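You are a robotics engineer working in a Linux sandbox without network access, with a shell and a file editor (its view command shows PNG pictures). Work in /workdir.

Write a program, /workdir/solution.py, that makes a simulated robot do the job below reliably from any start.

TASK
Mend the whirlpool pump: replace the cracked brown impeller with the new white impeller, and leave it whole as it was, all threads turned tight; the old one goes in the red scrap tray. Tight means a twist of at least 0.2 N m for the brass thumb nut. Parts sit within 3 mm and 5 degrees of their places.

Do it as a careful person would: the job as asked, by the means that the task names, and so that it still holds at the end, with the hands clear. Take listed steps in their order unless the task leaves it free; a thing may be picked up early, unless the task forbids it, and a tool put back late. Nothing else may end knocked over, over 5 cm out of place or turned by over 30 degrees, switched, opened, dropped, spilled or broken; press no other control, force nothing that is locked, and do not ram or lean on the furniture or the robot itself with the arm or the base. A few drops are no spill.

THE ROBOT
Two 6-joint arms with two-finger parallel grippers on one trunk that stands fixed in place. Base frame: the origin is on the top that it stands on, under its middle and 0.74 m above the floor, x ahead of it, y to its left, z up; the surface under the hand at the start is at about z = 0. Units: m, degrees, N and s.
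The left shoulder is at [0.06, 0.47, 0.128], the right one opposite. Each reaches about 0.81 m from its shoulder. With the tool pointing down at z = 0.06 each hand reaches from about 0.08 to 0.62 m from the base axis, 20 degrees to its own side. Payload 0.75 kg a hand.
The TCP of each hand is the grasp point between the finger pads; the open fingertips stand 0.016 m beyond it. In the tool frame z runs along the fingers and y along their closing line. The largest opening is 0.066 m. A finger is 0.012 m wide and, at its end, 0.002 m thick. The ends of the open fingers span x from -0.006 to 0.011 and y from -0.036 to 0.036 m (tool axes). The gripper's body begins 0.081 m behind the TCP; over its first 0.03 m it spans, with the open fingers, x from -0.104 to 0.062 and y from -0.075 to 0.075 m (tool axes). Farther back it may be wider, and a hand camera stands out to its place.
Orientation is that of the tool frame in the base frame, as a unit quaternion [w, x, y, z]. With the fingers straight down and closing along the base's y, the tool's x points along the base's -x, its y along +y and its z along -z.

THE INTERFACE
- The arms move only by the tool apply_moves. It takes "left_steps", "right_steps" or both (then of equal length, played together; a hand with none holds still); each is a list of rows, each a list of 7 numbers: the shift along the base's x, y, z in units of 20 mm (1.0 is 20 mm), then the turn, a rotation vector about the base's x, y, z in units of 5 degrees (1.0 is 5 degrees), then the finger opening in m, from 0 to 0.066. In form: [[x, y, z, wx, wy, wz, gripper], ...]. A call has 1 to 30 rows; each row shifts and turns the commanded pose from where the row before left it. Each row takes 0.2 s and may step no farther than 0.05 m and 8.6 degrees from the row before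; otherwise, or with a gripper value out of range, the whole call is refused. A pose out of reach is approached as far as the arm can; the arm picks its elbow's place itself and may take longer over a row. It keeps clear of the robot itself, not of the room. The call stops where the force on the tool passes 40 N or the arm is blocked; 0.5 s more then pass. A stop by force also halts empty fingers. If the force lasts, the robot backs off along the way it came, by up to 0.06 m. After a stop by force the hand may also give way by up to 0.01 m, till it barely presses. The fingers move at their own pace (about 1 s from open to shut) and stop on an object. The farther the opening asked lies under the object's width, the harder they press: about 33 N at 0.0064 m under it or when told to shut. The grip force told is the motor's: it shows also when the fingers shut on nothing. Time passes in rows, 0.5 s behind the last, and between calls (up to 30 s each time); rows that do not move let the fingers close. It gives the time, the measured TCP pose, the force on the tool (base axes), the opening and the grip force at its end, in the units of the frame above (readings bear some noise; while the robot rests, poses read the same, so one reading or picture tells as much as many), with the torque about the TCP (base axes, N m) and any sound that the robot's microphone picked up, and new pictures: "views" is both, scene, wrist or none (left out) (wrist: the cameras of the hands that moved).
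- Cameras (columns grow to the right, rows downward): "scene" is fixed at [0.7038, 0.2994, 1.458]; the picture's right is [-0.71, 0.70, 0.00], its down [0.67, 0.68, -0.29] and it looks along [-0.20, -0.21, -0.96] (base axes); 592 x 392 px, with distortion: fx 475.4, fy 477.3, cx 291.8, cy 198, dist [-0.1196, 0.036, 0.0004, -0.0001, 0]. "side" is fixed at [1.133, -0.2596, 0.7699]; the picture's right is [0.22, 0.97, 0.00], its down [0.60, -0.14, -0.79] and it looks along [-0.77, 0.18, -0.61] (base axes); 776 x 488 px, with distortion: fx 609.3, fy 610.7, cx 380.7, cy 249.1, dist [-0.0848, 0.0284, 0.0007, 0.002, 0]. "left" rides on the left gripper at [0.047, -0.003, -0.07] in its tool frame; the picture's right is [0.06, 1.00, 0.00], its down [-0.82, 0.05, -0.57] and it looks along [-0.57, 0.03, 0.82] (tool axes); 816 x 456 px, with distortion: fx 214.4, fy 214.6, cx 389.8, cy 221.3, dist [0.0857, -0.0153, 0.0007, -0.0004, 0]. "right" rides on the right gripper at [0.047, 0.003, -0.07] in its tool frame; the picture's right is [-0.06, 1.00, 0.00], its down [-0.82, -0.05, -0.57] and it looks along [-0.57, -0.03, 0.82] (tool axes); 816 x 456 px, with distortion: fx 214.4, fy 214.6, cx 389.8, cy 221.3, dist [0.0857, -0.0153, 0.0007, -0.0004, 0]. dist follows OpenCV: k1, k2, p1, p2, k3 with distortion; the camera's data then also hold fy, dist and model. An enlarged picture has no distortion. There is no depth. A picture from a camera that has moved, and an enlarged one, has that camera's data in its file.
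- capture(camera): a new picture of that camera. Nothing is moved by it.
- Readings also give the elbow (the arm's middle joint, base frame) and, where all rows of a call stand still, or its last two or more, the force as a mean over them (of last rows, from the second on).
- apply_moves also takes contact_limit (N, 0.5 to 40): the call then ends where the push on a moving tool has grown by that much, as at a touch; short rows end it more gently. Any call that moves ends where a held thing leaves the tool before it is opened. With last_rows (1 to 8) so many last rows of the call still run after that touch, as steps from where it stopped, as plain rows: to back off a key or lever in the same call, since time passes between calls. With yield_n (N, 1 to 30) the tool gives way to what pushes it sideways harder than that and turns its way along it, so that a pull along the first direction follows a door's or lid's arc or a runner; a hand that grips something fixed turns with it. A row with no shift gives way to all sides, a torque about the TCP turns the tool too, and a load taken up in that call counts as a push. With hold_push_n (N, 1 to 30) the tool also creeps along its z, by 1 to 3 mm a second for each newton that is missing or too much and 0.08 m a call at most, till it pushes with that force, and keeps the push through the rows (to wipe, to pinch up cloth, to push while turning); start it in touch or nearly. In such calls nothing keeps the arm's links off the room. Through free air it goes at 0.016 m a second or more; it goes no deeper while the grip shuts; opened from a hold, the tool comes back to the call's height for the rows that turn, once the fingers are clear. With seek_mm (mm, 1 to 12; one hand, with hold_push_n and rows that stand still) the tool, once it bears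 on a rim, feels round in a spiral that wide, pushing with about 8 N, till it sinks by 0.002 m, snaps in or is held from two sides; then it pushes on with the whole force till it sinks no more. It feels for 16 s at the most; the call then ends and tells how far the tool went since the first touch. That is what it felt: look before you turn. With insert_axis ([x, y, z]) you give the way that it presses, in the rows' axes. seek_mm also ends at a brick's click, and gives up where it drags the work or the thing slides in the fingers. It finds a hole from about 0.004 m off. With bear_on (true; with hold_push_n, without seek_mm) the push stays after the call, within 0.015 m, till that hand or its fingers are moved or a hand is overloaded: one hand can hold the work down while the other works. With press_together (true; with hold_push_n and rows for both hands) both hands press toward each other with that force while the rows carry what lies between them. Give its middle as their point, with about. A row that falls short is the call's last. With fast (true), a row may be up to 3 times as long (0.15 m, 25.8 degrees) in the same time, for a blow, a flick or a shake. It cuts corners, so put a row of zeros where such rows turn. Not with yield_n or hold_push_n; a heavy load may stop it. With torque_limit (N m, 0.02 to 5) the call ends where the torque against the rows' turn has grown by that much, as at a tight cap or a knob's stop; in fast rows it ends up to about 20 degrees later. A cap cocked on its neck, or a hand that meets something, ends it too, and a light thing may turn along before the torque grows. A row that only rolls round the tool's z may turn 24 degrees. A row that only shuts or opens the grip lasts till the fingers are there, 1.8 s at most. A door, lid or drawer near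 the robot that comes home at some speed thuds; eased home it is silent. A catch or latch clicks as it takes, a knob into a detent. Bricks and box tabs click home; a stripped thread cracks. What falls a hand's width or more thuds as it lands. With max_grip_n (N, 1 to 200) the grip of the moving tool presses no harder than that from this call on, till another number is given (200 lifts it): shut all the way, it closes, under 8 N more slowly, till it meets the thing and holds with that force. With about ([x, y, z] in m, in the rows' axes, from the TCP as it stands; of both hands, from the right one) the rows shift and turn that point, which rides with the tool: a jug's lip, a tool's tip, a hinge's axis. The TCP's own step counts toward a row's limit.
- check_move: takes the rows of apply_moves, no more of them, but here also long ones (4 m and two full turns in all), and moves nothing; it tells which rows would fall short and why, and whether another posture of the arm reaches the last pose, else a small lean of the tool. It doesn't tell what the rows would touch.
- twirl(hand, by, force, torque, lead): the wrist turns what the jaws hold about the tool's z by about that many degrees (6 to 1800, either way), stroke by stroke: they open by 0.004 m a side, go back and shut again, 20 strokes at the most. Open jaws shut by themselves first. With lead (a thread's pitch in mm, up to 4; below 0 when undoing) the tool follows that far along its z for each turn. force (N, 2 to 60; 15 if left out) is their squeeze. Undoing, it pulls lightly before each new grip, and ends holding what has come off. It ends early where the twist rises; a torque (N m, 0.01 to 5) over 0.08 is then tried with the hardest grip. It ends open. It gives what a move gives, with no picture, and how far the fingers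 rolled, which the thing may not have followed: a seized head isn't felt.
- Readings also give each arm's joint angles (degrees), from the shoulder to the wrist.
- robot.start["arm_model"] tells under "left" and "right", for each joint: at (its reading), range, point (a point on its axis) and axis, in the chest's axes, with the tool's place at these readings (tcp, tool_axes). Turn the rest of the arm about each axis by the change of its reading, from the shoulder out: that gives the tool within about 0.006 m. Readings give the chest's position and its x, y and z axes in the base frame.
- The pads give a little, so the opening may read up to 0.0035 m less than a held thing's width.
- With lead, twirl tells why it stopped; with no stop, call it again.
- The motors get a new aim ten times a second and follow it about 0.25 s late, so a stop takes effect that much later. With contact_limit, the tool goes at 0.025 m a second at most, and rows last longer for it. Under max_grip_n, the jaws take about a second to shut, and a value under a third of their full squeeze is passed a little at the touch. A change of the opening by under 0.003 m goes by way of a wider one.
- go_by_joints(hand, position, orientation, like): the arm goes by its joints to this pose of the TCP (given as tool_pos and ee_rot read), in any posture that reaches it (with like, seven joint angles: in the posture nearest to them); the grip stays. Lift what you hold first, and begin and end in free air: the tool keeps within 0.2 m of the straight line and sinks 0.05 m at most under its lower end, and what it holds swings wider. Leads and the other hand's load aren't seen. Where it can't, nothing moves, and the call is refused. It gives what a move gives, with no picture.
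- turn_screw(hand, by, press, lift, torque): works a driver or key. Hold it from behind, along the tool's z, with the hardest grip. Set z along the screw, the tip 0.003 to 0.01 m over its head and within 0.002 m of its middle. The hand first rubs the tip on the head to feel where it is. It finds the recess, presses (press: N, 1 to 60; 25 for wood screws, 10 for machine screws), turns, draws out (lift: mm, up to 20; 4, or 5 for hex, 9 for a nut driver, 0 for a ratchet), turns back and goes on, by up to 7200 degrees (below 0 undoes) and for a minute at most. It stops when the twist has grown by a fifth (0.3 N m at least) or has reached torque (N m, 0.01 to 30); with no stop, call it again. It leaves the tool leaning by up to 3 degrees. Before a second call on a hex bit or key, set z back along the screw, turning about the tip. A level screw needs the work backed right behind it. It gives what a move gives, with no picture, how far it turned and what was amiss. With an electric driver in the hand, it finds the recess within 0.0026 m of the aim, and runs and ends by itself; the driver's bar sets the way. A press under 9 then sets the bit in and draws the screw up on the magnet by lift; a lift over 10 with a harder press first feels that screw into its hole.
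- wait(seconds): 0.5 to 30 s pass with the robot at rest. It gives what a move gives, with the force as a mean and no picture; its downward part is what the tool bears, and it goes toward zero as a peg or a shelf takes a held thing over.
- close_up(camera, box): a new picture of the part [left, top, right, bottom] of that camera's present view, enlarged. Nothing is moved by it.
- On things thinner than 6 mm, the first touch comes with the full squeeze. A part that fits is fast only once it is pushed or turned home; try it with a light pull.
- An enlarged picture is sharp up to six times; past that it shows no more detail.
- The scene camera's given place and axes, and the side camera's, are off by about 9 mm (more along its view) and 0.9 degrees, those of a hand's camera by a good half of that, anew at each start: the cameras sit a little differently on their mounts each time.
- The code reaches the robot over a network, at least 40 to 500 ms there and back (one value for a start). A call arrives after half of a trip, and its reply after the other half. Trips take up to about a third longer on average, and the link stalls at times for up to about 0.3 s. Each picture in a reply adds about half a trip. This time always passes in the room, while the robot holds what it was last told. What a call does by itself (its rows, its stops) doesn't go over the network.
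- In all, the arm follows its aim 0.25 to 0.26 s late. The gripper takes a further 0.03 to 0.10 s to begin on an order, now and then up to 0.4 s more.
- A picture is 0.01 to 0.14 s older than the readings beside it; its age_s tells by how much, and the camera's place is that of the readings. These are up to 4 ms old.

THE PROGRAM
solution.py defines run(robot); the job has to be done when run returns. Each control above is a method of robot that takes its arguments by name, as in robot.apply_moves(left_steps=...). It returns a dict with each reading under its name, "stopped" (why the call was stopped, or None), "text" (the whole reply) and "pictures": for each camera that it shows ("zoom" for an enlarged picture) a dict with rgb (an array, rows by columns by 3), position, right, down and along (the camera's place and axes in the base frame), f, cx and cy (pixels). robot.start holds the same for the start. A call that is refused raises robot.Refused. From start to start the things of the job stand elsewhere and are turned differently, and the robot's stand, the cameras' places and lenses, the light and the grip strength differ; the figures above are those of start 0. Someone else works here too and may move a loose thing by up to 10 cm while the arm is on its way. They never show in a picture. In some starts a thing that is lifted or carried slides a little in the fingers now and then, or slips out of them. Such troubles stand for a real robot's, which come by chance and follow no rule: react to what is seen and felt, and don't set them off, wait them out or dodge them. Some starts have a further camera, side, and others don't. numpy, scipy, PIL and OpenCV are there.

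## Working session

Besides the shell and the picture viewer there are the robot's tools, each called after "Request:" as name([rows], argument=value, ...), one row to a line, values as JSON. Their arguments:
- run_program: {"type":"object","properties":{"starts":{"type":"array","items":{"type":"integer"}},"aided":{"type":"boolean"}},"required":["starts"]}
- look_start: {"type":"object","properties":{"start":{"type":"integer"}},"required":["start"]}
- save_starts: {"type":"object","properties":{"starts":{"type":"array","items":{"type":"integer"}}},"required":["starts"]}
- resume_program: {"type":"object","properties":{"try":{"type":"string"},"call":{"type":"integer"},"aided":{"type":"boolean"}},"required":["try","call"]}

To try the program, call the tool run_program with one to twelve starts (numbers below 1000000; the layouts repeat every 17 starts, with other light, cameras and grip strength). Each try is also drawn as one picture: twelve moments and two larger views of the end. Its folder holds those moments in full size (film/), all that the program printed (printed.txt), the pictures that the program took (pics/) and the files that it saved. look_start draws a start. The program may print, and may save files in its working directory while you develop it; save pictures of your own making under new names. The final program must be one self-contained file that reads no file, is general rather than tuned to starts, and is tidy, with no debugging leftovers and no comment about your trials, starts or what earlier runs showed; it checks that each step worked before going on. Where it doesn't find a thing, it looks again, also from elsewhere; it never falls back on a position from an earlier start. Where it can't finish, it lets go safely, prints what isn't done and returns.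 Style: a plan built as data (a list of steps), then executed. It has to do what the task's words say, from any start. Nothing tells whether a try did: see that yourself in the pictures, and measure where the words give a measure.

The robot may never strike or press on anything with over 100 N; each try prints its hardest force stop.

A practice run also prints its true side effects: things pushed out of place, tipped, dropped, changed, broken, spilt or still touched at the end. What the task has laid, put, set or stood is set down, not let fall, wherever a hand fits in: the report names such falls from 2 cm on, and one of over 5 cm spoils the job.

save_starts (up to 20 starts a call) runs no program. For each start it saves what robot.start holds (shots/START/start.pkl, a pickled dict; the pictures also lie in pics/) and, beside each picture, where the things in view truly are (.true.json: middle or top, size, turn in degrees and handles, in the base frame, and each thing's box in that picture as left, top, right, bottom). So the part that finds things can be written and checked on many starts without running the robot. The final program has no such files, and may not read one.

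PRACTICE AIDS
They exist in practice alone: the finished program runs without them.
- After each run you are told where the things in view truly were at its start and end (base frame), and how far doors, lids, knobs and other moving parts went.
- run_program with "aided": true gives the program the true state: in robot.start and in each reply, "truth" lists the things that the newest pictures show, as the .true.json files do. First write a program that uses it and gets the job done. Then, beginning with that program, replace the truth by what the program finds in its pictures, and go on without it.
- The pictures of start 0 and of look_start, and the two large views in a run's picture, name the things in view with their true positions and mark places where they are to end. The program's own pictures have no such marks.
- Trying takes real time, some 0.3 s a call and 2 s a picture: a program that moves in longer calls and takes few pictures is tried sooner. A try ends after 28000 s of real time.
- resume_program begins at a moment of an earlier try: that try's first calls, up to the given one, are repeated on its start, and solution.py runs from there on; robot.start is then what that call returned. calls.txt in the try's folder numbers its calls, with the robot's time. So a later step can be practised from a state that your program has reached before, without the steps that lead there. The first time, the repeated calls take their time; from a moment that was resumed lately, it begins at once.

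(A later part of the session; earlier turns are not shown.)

View /workdir/pics/a.png

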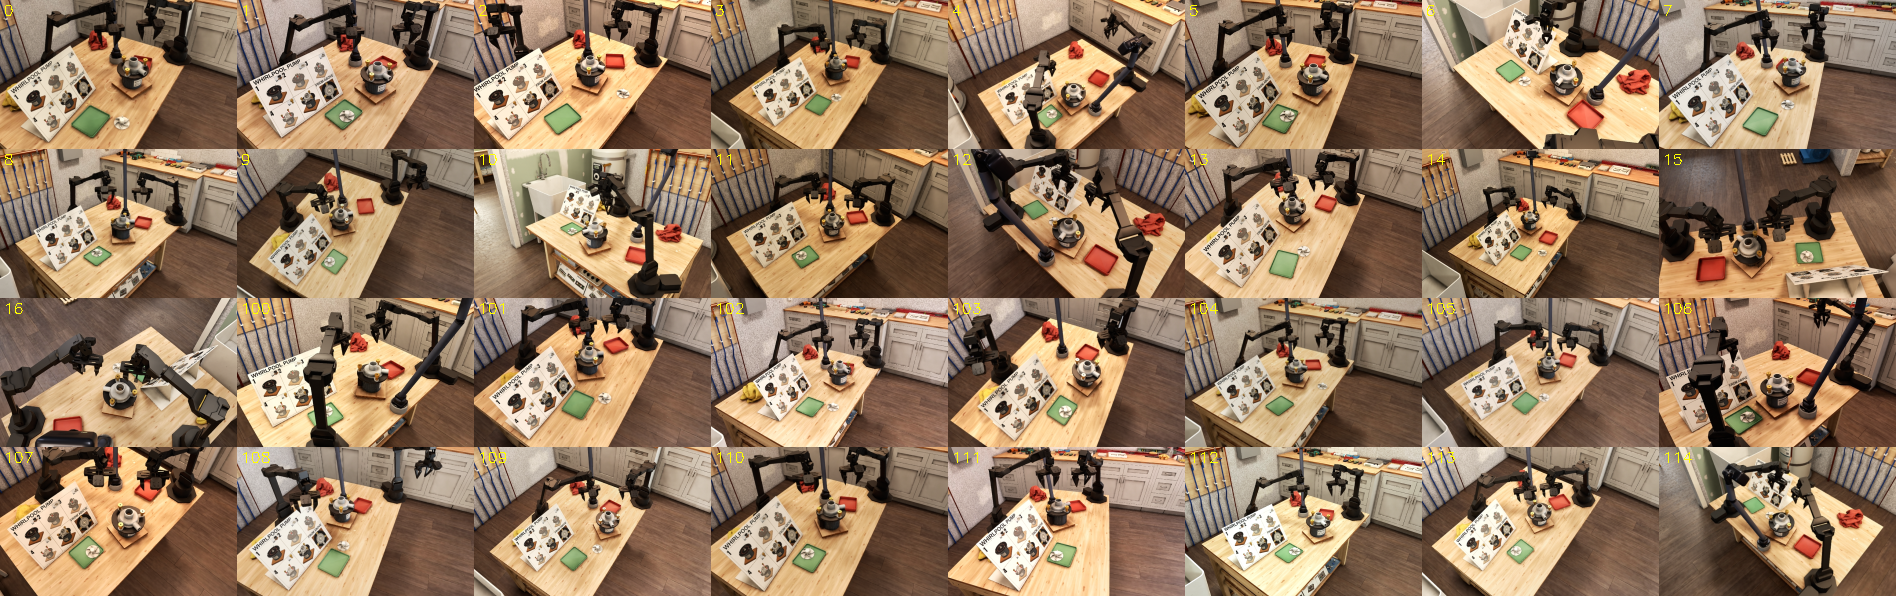

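```bash
cd /workdir; ls; wc -l src/*.py; cat mk.sh full.sh brief.sh; ls runs | tail -30
```

```text
__pycache__
bak
brief.sh
ed.py
exp
fake.py
full.sh
g0.pkl
lay.py
mk.sh
mont.py
ov.py
pics
reach.py
runs
sc.py
shots
solution.py
src
start0
t1.py
t10.py
t11.py
t12.py
t13.py
t14.py
t15.py
t16.py
t17.py
t18.py
t19.py
t2.py
t20.py
t21.py
t22.py
t23.py
t24.py
t25.py
t26.py
t27.py
t28.py
t29.py
t3.py
t30.py
t31.py
t32.py
t33.py
t34.py
t35.py
t4.py
t5.py
t6.py
t7.py
t8.py
t9.py
vt.py
vt2.py
  127 src/a_geom.py
  378 src/b_fit.py
  153 src/c_shapes.py
  257 src/d_arm.py
  253 src/e_room.py
  280 src/f_eyes.py
  357 src/g_job.py
   42 src/h_plan.py
 1847 total
#!/bin/bash
cd /workdir; cat src/[a-h]_*.py "$@" > solution.py; python3 -m py_compile solution.py
#!/bin/bash
awk -v a=${2:-0} -v b=${3:-99999} '$1>=a && $1<=b' runs/$1/log.txt | grep -v "twist" | sed 's/  */ /g' | cut -c1-${4:-170}
#!/bin/bash
# brief.sh RUN from to : log without sends/twists
awk -v a=${2:-0} -v b=${3:-99999} '$1>=a && $1<=b' runs/$1/log.txt | grep -v "^ *[0-9]* *[0-9.]* *\(>\|twist\|TRUTH\|#\|pattern\)" | cut -c1-110
018_start14
018_start5
018_start6
019_start0
019_start14
019_start5
020_start0
020_start14
020_start5
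020_start6
021_start0
021_start3
021_start5
021_start6
022_start0
022_start14
022_start3
022_start6
023_start1
023_start12
023_start2
023_start7
026_start101
026_start106
026_start111
026_start114
026_start115
026_start119
026_start132
026_start4
```

```bash
cd /workdir; cat src/a_geom.py src/b_fit.py
```

```text
from copy import copy
from dataclasses import dataclass
from functools import cached_property
from itertools import chain, product

import cv2
import numpy as np
from scipy.spatial.transform import Rotation

MM = 0.001
UP = np.array([0.0, 0.0, 1.0])


# ---------------------------------------------------------------- poses

def pose(position=(0, 0, 0), rotation=None):
    """A 4 x 4 pose from a position and a 3 x 3 rotation."""
    matrix = np.eye(4)
    matrix[:3, 3] = position
    if rotation is not None:
        matrix[:3, :3] = rotation
    return matrix


def turn(vector):
    """The rotation matrix of a rotation vector given in degrees."""
    return cv2.Rodrigues(np.radians(np.asarray(vector, float)))[0]


def turn_vector(rotation):
    return Rotation.from_matrix(rotation[:3, :3]).as_rotvec(degrees=True)


def turn_onto(first, second):
    """The shortest rotation from one direction to another."""
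    return turn(unit(np.cross(first, second)) * angle_between(first, second))


def upright(position, yaw=0.0):
    return pose(position, turn([0, 0, yaw]))


def inverse(matrix):
    return pose(-matrix[:3, :3].T @ matrix[:3, 3], matrix[:3, :3].T)


def carry(matrix, points):
    return np.asarray(points) @ matrix[:3, :3].T + matrix[:3, 3]


def yaw_of(matrix):
    return np.degrees(np.arctan2(matrix[1, 0] - matrix[0, 1], matrix[0, 0] + matrix[1, 1]))


def tilt_of(matrix):
    return angle_between(matrix[..., :3, 2], UP)


def shifted(at, shift):
    at = np.array(at)
    at[..., :3, 3] += shift
    return at


def offset(to, start):
    """The shift and the turn (degrees) from one pose to another, as six numbers in the base's axes."""
    return np.concatenate([to[:3, 3] - start[:3, 3], turn_vector(to @ inverse(start))])


def displaced(at, by):
    """The reverse of offset."""
    return pose(at[:3, 3] + by[:3], turn(by[3:]) @ at[:3, :3])


def heading(angle):
    angle = np.radians(angle)
    return np.stack([np.cos(angle), np.sin(angle), np.zeros_like(angle)], -1)


def bearing(vector):
    return np.degrees(np.arctan2(vector[..., 1], vector[..., 0]))


def wrap(angle):
    return (angle + 180) % 360 - 180


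def norm(vector):
    return float(np.linalg.norm(vector))


def lengths(vectors):
    return np.linalg.norm(vectors, axis=-1)


def unit(vectors):
    return vectors / (lengths(vectors)[..., None] + 1e-12)


def angle_between(first, second):
    return np.degrees(np.arccos(np.clip(np.sum(first * second, -1), -1, 1)))


def excess(values):
    return np.maximum(values, 0)


def grid(middle, span, pitch):
    """A level square of points round a middle."""
    ticks = np.arange(-np.ceil(span / pitch), np.ceil(span / pitch) + 1) * pitch
    return middle + np.stack(np.meshgrid(ticks, ticks, [0.0]), -1)[:, :, 0]


def circle(radius, height, count=16):
    return radius * heading(np.arange(count) * 360 / count) + height * UP


def polygon(corners, count):
    """So many points on each side of a closed polygon."""
    corners = np.array(corners, float)
    return np.vstack([np.linspace(a, b, count, endpoint=False) for a, b in zip(corners, np.roll(corners, -1, 0))])


def rectangle(half_x, half_y, height, count=6):
    return polygon([(half_x * i, half_y * j, height) for i, j in ((1, 1), (-1, 1), (-1, -1), (1, -1))], count)


# ---------------------------------------------------------------- pictures

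WOOD = np.array([0.19, 0.34, 5.25])


class View:
    """One picture with its lens and the pose that the robot tells for its camera."""

    def __init__(self, picture):
        self.rgb = np.asarray(picture["rgb"])
        self.size = np.array(self.rgb.shape[1::-1])
        self.focal = np.array([picture["f"], picture.get("fy", picture["f"])], float)
        self.centre = np.array([picture["cx"], picture["cy"]], float)
        self.dist = np.asarray(picture.get("dist", np.zeros(5)), float)
        u, _, vt = np.linalg.svd(np.column_stack([picture[k] for k in ("right", "down", "along")]))
        self.pose = pose(picture["position"], u @ vt)
        self.smooth = cv2.GaussianBlur(self.rgb.astype(np.float32), (0, 0), 0.8)
        self.hidden = np.zeros(self.rgb.shape[:2], np.uint8)
        self.maps = {}

    def project(self, points):
        """Pixels of points in the camera's frame; what the lens can't see lands far outside."""
        points = np.asarray(points, float)
        xy = points[..., :2] / np.maximum(points[..., 2:], 1e-3)
        x, y = xy[..., 0], xy[..., 1]
        k1, k2, p1, p2, k3 = self.dist
        r2 = np.minimum(x * x + y * y, 4.5)
        gain = 1 + r2 * (k1 + r2 * (k2 + r2 * k3))
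        bent = np.stack([x * gain + 2 * p1 * x * y + p2 * (r2 + 2 * x * x),
                         y * gain + p1 * (r2 + 2 * y * y) + 2 * p2 * x * y], -1)
        return bent * self.focal + self.centre

    def rays(self, pixels):
        """Directions of pixels in the camera's frame, at unit depth."""
        pixels = np.asarray(pixels, float)
        rays = np.concatenate([(pixels - self.centre) / self.focal, np.ones(pixels.shape[:-1] + (1,))], -1)
        for _ in range(12):
            rays[..., :2] -= 0.8 * (self.project(rays) - pixels) / self.focal
        return rays

    def shows(self, pixels, margin=3):
        inside = np.all((pixels > margin) & (pixels < self.size - 1 - margin), -1)
        spot = np.where(inside[..., None], pixels, 0).round().astype(int)
        return inside & (self.hidden[spot[..., 1], spot[..., 0]] == 0)

    def edge_maps(self, blur):
        """For 16 directions of brightening, then 16 of either sign: how near such an edge runs, from 0 to 1."""
        if blur not in self.maps:
            dx, dy = (cv2.Sobel(self.smooth, cv2.CV_32F, i, 1 - i, scale=0.125) for i in (1, 0))
            channel = np.argmax(dx * dx + dy * dy, 2)[..., None]
            sign = np.sign(np.take_along_axis(dx, channel, 2)[..., 0] * dx.sum(2)
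                           + np.take_along_axis(dy, channel, 2)[..., 0] * dy.sum(2))
            dx, dy = (np.take_along_axis(d, channel, 2)[..., 0] * sign for d in (dx, dy))
            strength = np.hypot(dx, dy) / (0.6 + self.smooth.mean(2) / 250) * (self.hidden == 0)
            worth, angle = strength ** 2 / (strength ** 2 + 64), np.arctan2(dy, dx)
            disc = cv2.getStructuringElement(cv2.MORPH_ELLIPSE, (2 * blur + 1,) * 2)
            maps = [worth * np.maximum(np.cos(angle - k * np.pi / 8), 0) ** 12 for k in range(16)]
            maps = [cv2.GaussianBlur(cv2.dilate(m.astype(np.float32), disc), (0, 0), 0.6 * blur) for m in maps]
            self.maps[blur] = np.array(maps + [np.maximum(maps[k], maps[k - 8]) for k in range(16)])
        return self.maps[blur]

    @cached_property
    def tints(self):
        """Masks of the colours that matter, judged against the colour of the table's wood."""
        logs = np.log(self.smooth + 8)
        tone = np.dstack([logs[..., 0] - logs[..., 1], logs[..., 1] - logs[..., 2], logs[..., 1]])
        wood = WOOD
        for spread in (0.2, 0.12, 0.09, 0.09):
            likely = np.all(np.abs(tone - wood) < (spread, spread, 2.2 * spread), 2)
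            wood = np.median(tone[likely], 0) if likely.mean() > 0.03 else wood
        red, yellow, light = np.moveaxis(tone - wood, 2, 0)
        tints = dict(wood=(np.abs(red) < 0.14) & (yellow > -0.13) & (yellow < 0.22) & (light > -0.27),
                     pale=(yellow < -0.06 - wood[1] / 4) & (red < 0) & (red > -0.16 - wood[1] / 4) & (light > -0.65),
                     red=(red > 0.27) & (logs[..., 0] > wood[2] - 1.0),
                     brass=(yellow > 0.22) & (red < 0.4 * yellow) & (red > -0.25) & (light > -1.4),
                     dark=logs[..., 0] < wood[2] - 0.45)
        span = np.ones((int(self.focal[0] / 25),) * 2, np.uint8)
        tints["paper"] = cv2.morphologyEx(tints["pale"].astype(np.uint8), cv2.MORPH_CLOSE, span) > 0
        rough = cv2.morphologyEx(logs[..., 0], cv2.MORPH_GRADIENT, np.ones((5, 5), np.uint8))
        tints["plain red"] = tints["red"] & (rough < 0.08)
        return tints

    def yellowness(self):
        """A copy that shows only how yellow things are, so that brass stands out whatever it mirrors."""
        view, logs = copy(self), np.log(self.smooth + 8)
        view.smooth, view.maps = np.dstack([120 * (logs[..., 1] - logs[..., 2])] * 3), {}
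        return view

    def changed_spots(self, before):
        """The pixels at which this picture differs from an earlier one of the same camera, the clearest first."""
        now, then = (np.log(view.smooth + 12) for view in (self, before))
        now -= np.median(now - then, (0, 1))
        near = np.ones((3, 3), np.uint8)
        gaps = excess(now - cv2.dilate(then, near)) + excess(cv2.erode(then, near) - now)
        gaps = cv2.GaussianBlur(gaps.max(2), (0, 0), 2.5) * (self.hidden == 0)
        rows, columns = np.nonzero((gaps >= cv2.dilate(gaps, np.ones((25, 25), np.uint8))) & (gaps > 0.03))
        return np.column_stack([columns, rows])[np.argsort(-gaps[rows, columns])]

    def read_off(self, mask, points):
        """For points of the camera's frame: which are seen and lie in the mask, and which are seen at all."""
        pixels = self.project(points)
        seen = self.shows(pixels, 1) & (points[..., 2] > 0.02)
        spot = np.where(seen[..., None], pixels, 0).round().astype(int)
        return seen & mask[spot[..., 1], spot[..., 0]], seen

    def hide(self, points):
        """Masks what lies behind the hull of these points of the camera's frame."""
        hull = [cv2.convexHull(np.clip(self.project(points), -20000, 20000).astype(np.int32))]
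        cv2.fillPoly(self.hidden, hull, 1)
        cv2.polylines(self.hidden, hull, True, 1, int(3 + 0.02 * self.focal[0]))
        self.maps = {}

    def sample(self, pixels):
        spots = np.asarray(pixels, np.float32)
        return cv2.remap(self.smooth, spots[..., 0], spots[..., 1], cv2.INTER_LINEAR, borderMode=cv2.BORDER_REPLICATE)


# ---------------------------------------------------------------- shapes and their edges

FORM_ERROR = 0.3 * MM


class Lathe:
    """A turned body. Its profile lists (radius, height, mark) in mm, up the outside and in over the top.

    Marks: "o" an edge only where it is an outline, "e" also where both of its faces show, "x" never.
    A further "+" or "-" tells that the picture gets brighter or darker away from the axis.
    """

    def __init__(self, profile, place=np.eye(4), facets=0, arc=None):
        self.profile, self.place, self.facets, self.arc = profile, place, facets, arc
        self.points = np.array([p[:2] for p in profile], float) * MM
        self.middle = carry(place, [0, 0, self.points[:, 1].mean()])
        step = np.diff(self.points, axis=0)
        normals = np.column_stack([step[:, 1], -step[:, 0]]) / np.hypot(*step.T)[:, None]
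        self.normals = np.vstack([[0, -1], normals, [0, 1]])
        slim = np.cos(np.pi / facets) if facets else 1.0
        self.drums = [(min(a[0], b[0]) * slim, a[1], b[1]) for a, b in zip(self.points, self.points[1:])
                      if b[1] > a[1]]

    def moved(self, place):
        return Lathe(self.profile, place @ self.place, self.facets, self.arc)

    def edges(self, eye):
        """Rows of point, tangent, point just clear of the surface, brightness step and whether it shows."""
        eye = carry(inverse(self.place), eye)
        rows = []
        for i, ((r, z), (_, _, mark)) in enumerate(zip(self.points, self.profile)):
            sign = ("+" in mark) - ("-" in mark)
            if "x" not in mark:
                rows.append(self._ring(eye, r, z, self.normals[i], self.normals[i + 1], mark, sign))
            if i and z - self.points[i - 1, 1] > 4 * MM and r == self.points[i - 1, 0]:
                rows.append(self._wall(eye, r, self.points[i - 1, 1], z, sign))
        if not rows:
            return np.zeros((0, 11))
        rows = np.vstack(rows)
        rows[:, 0:3] = carry(self.place, rows[:, 0:3])
        rows[:, 3:6] = rows[:, 3:6] @ self.place[:3, :3].T
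        rows[:, 6:9] = carry(self.place, rows[:, 6:9])
        return rows

    def _ring(self, eye, r, z, below, above, mark, sign):
        count = 24 * int(np.clip(round(r / (8 * MM)) + 1, 1, 6))
        angle = (np.arange(count) + 0.5) * 2 * np.pi / count
        facing, radius = angle, np.full(count, r)
        if self.facets:
            pitch = 2 * np.pi / self.facets
            facing = (np.floor(angle / pitch) + 0.5) * pitch
            radius = r * np.cos(pitch / 2) / np.cos(angle - facing)
        out = np.column_stack([np.cos(facing), np.sin(facing), np.zeros(count)])
        points = np.column_stack([radius * np.cos(angle), radius * np.sin(angle), np.full(count, z)])
        sight = eye - points
        sight /= np.linalg.norm(sight, axis=1)[:, None]
        faces = [n[0] * out + n[1] * UP for n in (below, above)]
        lit = [np.sum(face * sight, 1) for face in faces]
        shows = (np.maximum(*lit) > 0) if "e" in mark else (lit[0] * lit[1] < 0)
        if self.arc:
            shows &= np.abs(wrap(np.degrees(angle))) <= self.arc
        clear = points + 0.8 * MM * (faces[0] + faces[1])
        return np.column_stack([points, np.cross(UP, out), clear, np.full(count, sign), shows])

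    @staticmethod
    def _wall(eye, r, low, high, sign):
        heights = np.linspace(low + MM, high - MM, 12)
        spread = np.degrees(np.arccos(min(1.0, r / max(norm(eye[:2]), 1e-6))))
        rows = []
        for side in (-1, 1):
            out = heading(bearing(eye) + side * spread)
            points = r * out + heights[:, None] * UP
            rows.append(np.column_stack([points, np.tile(side * UP, (12, 1)), points + 0.8 * MM * out,
                                         np.full(12, sign), np.full(12, spread > 25)]))
        return np.vstack(rows)

    def blocks(self, points, eye):
        """Which of the sight lines from the points to the eye pass through this body."""
        back = inverse(self.place)
        start = carry(back, points)
        way = carry(back, eye) - start
        a = np.sum(way[:, :2] ** 2, 1) + 1e-12
        middle = -np.sum(way[:, :2] * start[:, :2], 1) / a
        miss = np.sum((start[:, :2] + middle[:, None] * way[:, :2]) ** 2, 1)
        rise = np.where(np.abs(way[:, 2]) < 1e-9, 1e-9, way[:, 2])
        blocked = np.zeros(len(start), bool)
        for r, low, high in self.drums:
            half = np.sqrt(np.maximum(r * r - miss, 0) / a)
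            t0, t1 = (low - start[:, 2]) / rise, (high - start[:, 2]) / rise
            enter = np.maximum(np.maximum(middle - half, np.minimum(t0, t1)), 0)
            blocked |= enter < np.minimum(middle + half, np.maximum(t0, t1))
        return blocked


class Ridge:
    """A straight edge between two points (mm). With a sign of 1 it is brighter on its right hand in the picture."""

    drums = ()

    def __init__(self, start, end, count, sign=0):
        self.ends, self.count, self.sign = np.array([start, end], float) * MM, count, sign
        self.middle = self.ends.mean(0)

    def moved(self, place):
        return Ridge(*carry(place, self.ends) / MM, self.count, self.sign)

    def edges(self, eye):
        points = np.linspace(*self.ends, self.count + 2)[1:-1]
        rest = np.ones((self.count, 1))
        return np.hstack([points, rest * unit(self.ends[1] - self.ends[0]), points, rest * self.sign, rest])


def moved(shape, place):
    return [body.moved(place) for body in shape]


def outline(shape, eye):
    """The edge rows of a shape, with those marked as not showing that it hides itself."""
    rows = np.vstack([body.edges(eye) for body in shape])
    for body in shape:
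        if body.drums:
            seen = np.flatnonzero(rows[:, 10])
            rows[seen[body.blocks(rows[seen, 6:9], eye)], 10] = 0
    return rows


def trace(view, rows, at):
    """Pixels and picture normals (pointing away from the body's axis) of edge rows, and which of them show."""
    points = carry(at, rows[:, :3])
    pixels = view.project(points)
    along = view.project(points + 1e-4 * rows[:, 3:6] @ at[:3, :3].T) - pixels
    normals = np.column_stack([-along[:, 1], along[:, 0]]) / (np.hypot(*along.T)[:, None] + 1e-12)
    return pixels, normals, (rows[:, 10] > 0) & (points[:, 2] > 0.01) & view.shows(pixels)


def match_edges(view, pixels, normals, signs, reach):
    """For each model point: the offset along its normal to the likeliest picture edge, and that edge's worth."""
    half = int(np.ceil(2.5 * reach)) + 2
    offsets = np.arange(-half, half + 1.0)
    line = pixels[:, None] + offsets[None, :, None] * normals[:, None]
    across = np.column_stack([normals[:, 1], -normals[:, 0]])[:, None]
    colours = sum(view.sample(line + k * across) for k in (-1.5, 0, 1.5)) / 3
    slope = (colours[:, 2:] - colours[:, :-2]) / 2
    strength = np.sqrt(np.mean(slope ** 2, 2)) / (0.6 + colours[:, 1:-1].mean(2) / 250)
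    strength *= slope.sum(2) * signs[:, None] >= 0
    before, here, after = strength[:, :-2], strength[:, 1:-1], strength[:, 2:]
    peaks = (here >= before) & (here > after) & (here > 2.0) & view.shows(line[:, 2:-2], 1)
    place = offsets[2:-2] + 0.5 * (before - after) / np.minimum(before - 2 * here + after, -1e-6) * peaks
    worth = peaks * here / (here + 10.0)
    best = np.argmax(worth * np.exp(-0.5 * (place / reach) ** 2), 1)
    index = np.arange(len(pixels))
    return place[index, best], worth[index, best]


def nudge(at, step, pivot):
    """A pose turned (degrees) about a pivot of its own frame and shifted (mm), both in its own axes."""
    spin = turn(step[3:])
    return at @ pose(pivot - spin @ pivot + step[:3] * MM, spin)


def fit_shape(views, shape, guess, slack, reaches=(6, 4, 3, 2, 1.5, 1, 1)):
    """The pose of a shape in the camera's frame that lays its edges on those of the views.

    slack gives how far the guess may be off: three shifts (mm) and three turns (degrees) in the shape's axes.
    Returns the pose, the share of the edges in view that were matched, and how many those are.
    """
    pivot = np.mean([body.middle for body in shape], 0)
    state, slack = np.zeros(6), np.maximum(slack, 1e-3)
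    share, count = 0.0, 0
    for reach in reaches:
        at = nudge(guess, state, pivot)
        rows = outline(shape, inverse(at)[:3, 3])
        slopes, gaps, worths, widths = [], [], [], []
        for view in views:
            pixels, normals, seen = trace(view, rows, at)
            if seen.sum() < 5:
                continue
            pixels, normals, points = pixels[seen], normals[seen], rows[seen, :3]
            width = max(reach, FORM_ERROR * view.focal[0] / np.median(carry(at, points)[:, 2]))
            gap, worth = match_edges(view, pixels, normals, rows[seen, 9], width)
            moves = [view.project(carry(nudge(guess, state + 0.01 * e, pivot), points)) - pixels for e in np.eye(6)]
            slopes.append(np.column_stack([np.sum(m * normals, 1) / 0.01 for m in moves]))
            gaps.append(gap)
            worths.append(worth)
            widths.append(np.full(len(gap), width))
        if not gaps:
            return at, 0.0, 0
        slopes, gaps, worths, widths = map(np.concatenate, (slopes, gaps, worths, widths))
        step = np.zeros(6)
        for _ in range(4):
            rest = gaps - slopes @ step
            weights = 0.15 * worths / widths ** 2 / (1 + (rest / (0.7 * widths)) ** 2) ** 2
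            step = np.linalg.solve(slopes.T @ (weights[:, None] * slopes) + np.diag(slack ** -2.0),
                                   slopes.T @ (weights * gaps) - state / slack ** 2)
        state += step
        hits = np.minimum(worths / 0.35, 1) * np.exp(-0.5 * ((gaps - slopes @ step) / widths) ** 2)
        share, count = float(hits.mean()), len(gaps)
    return nudge(guess, state, pivot), share, count


def search_shape(view, shape, guesses, plane, span, blur, keep):
    """The best few poses among the guesses, each shifted by up to span (m) along the x and y axes of plane."""
    maps, found = view.edge_maps(blur), []
    for guess in guesses:
        rows = outline(shape, inverse(guess)[:3, 3])
        rows = rows[rows[:, 10] > 0]
        rows = rows[np.linspace(0, len(rows) - 1, min(len(rows), 220)).astype(int)]
        _, normals, _ = trace(view, rows, guess)
        bins = np.round(np.arctan2(normals[:, 1], normals[:, 0]) * 8 / np.pi).astype(int)
        bins = np.where(rows[:, 9] == 0, bins % 16 + 16, (bins + 8 * (rows[:, 9] < 0)) % 16)
        points = carry(guess, rows[:, :3])
        pitch = 1.2 * blur * max(np.median(points[:, 2]), 0.05) / view.focal[0]
        shifts = grid(np.zeros(3), span, pitch) @ plane[:3, :3].T
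        pixels = view.project(points + shifts[:, :, None])
        seen = view.shows(pixels)
        spot = np.where(seen[..., None], pixels, 0).round().astype(int)
        score = np.where(seen, maps[bins, spot[..., 1], spot[..., 0]], 0.25).mean(2).astype(np.float32)
        for j, i in np.argwhere(score >= cv2.dilate(score, np.ones((5, 5), np.uint8))):
            found.append((score[j, i], shifted(guess, shifts[j, i])))
    found.sort(key=lambda item: -item[0])
    return [at for _, at in found[:keep]]


def find_shape(views, shape, guesses, plane, span, slack, blur=3, keep=4):
    """Searches for a shape in the first view and fits it to all; gives the pose of the best match."""
    fits = []
    for at in search_shape(views[0], shape, guesses, plane, span, blur, keep):
        at, _, _ = fit_shape(views[:1], shape, at, slack, [blur * k for k in (2.5, 2, 1.5, 1.2, 1)])
        fits.append(fit_shape(views, shape, at, slack, (6, 4, 2, 1.5, 1, 1) if views[1:] else (2, 1.5, 1, 1)))
    return max(fits, key=lambda fit: (fit[1] - 0.25) * np.sqrt(fit[2]))[0]


def search_pattern(view, camera, pattern, middle, span, pitch, yaws):
    """The score and the upright pose with which a pattern of colours fits best round the middle.

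    A pattern lists (points in mm, tint, whether they show it).
    """
    def scores(spots, yaw):
        total = 0
        for points, tint, wanted in pattern:
            placed = carry(inverse(camera), spots)[..., None, :] + points * MM @ (camera[:3, :3].T @ turn(UP * yaw)).T
            hits, seen = view.read_off(view.tints[tint], placed)
            right = (hits if wanted else seen & ~hits).sum(-1)
            total = total + (right + 0.6 * (~seen).sum(-1)) / len(points)
        return total / len(pattern)

    found, spots, step = [], grid(middle, span, pitch), np.ptp(yaws[:2])
    coarse = np.array([scores(spots, yaw) for yaw in yaws])
    best = coarse.max(0)
    for _ in range(8):
        j, i = np.unravel_index(best.argmax(), best.shape)
        spot, yaw = spots[j, i], yaws[coarse[:, j, i].argmax()]
        for scale in (1, 1, 0.5):
            near = grid(spot, pitch * scale, pitch * scale / 3).reshape(-1, 3)
            turns = np.unique(yaw + step * scale * np.linspace(-1, 1, 5))
            fine = np.array([scores(near, yaw) for yaw in turns])
            k, n = np.nonzero(fine >= fine.max() - 0.01)
            spot, yaw = near[n].mean(0), turns[k].mean()
        found.append((fine.max(), upright(spot, yaw)))
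        best[max(j - 2, 0):j + 3, max(i - 2, 0):i + 3] = -1
    return max(found, key=lambda item: item[0])
```

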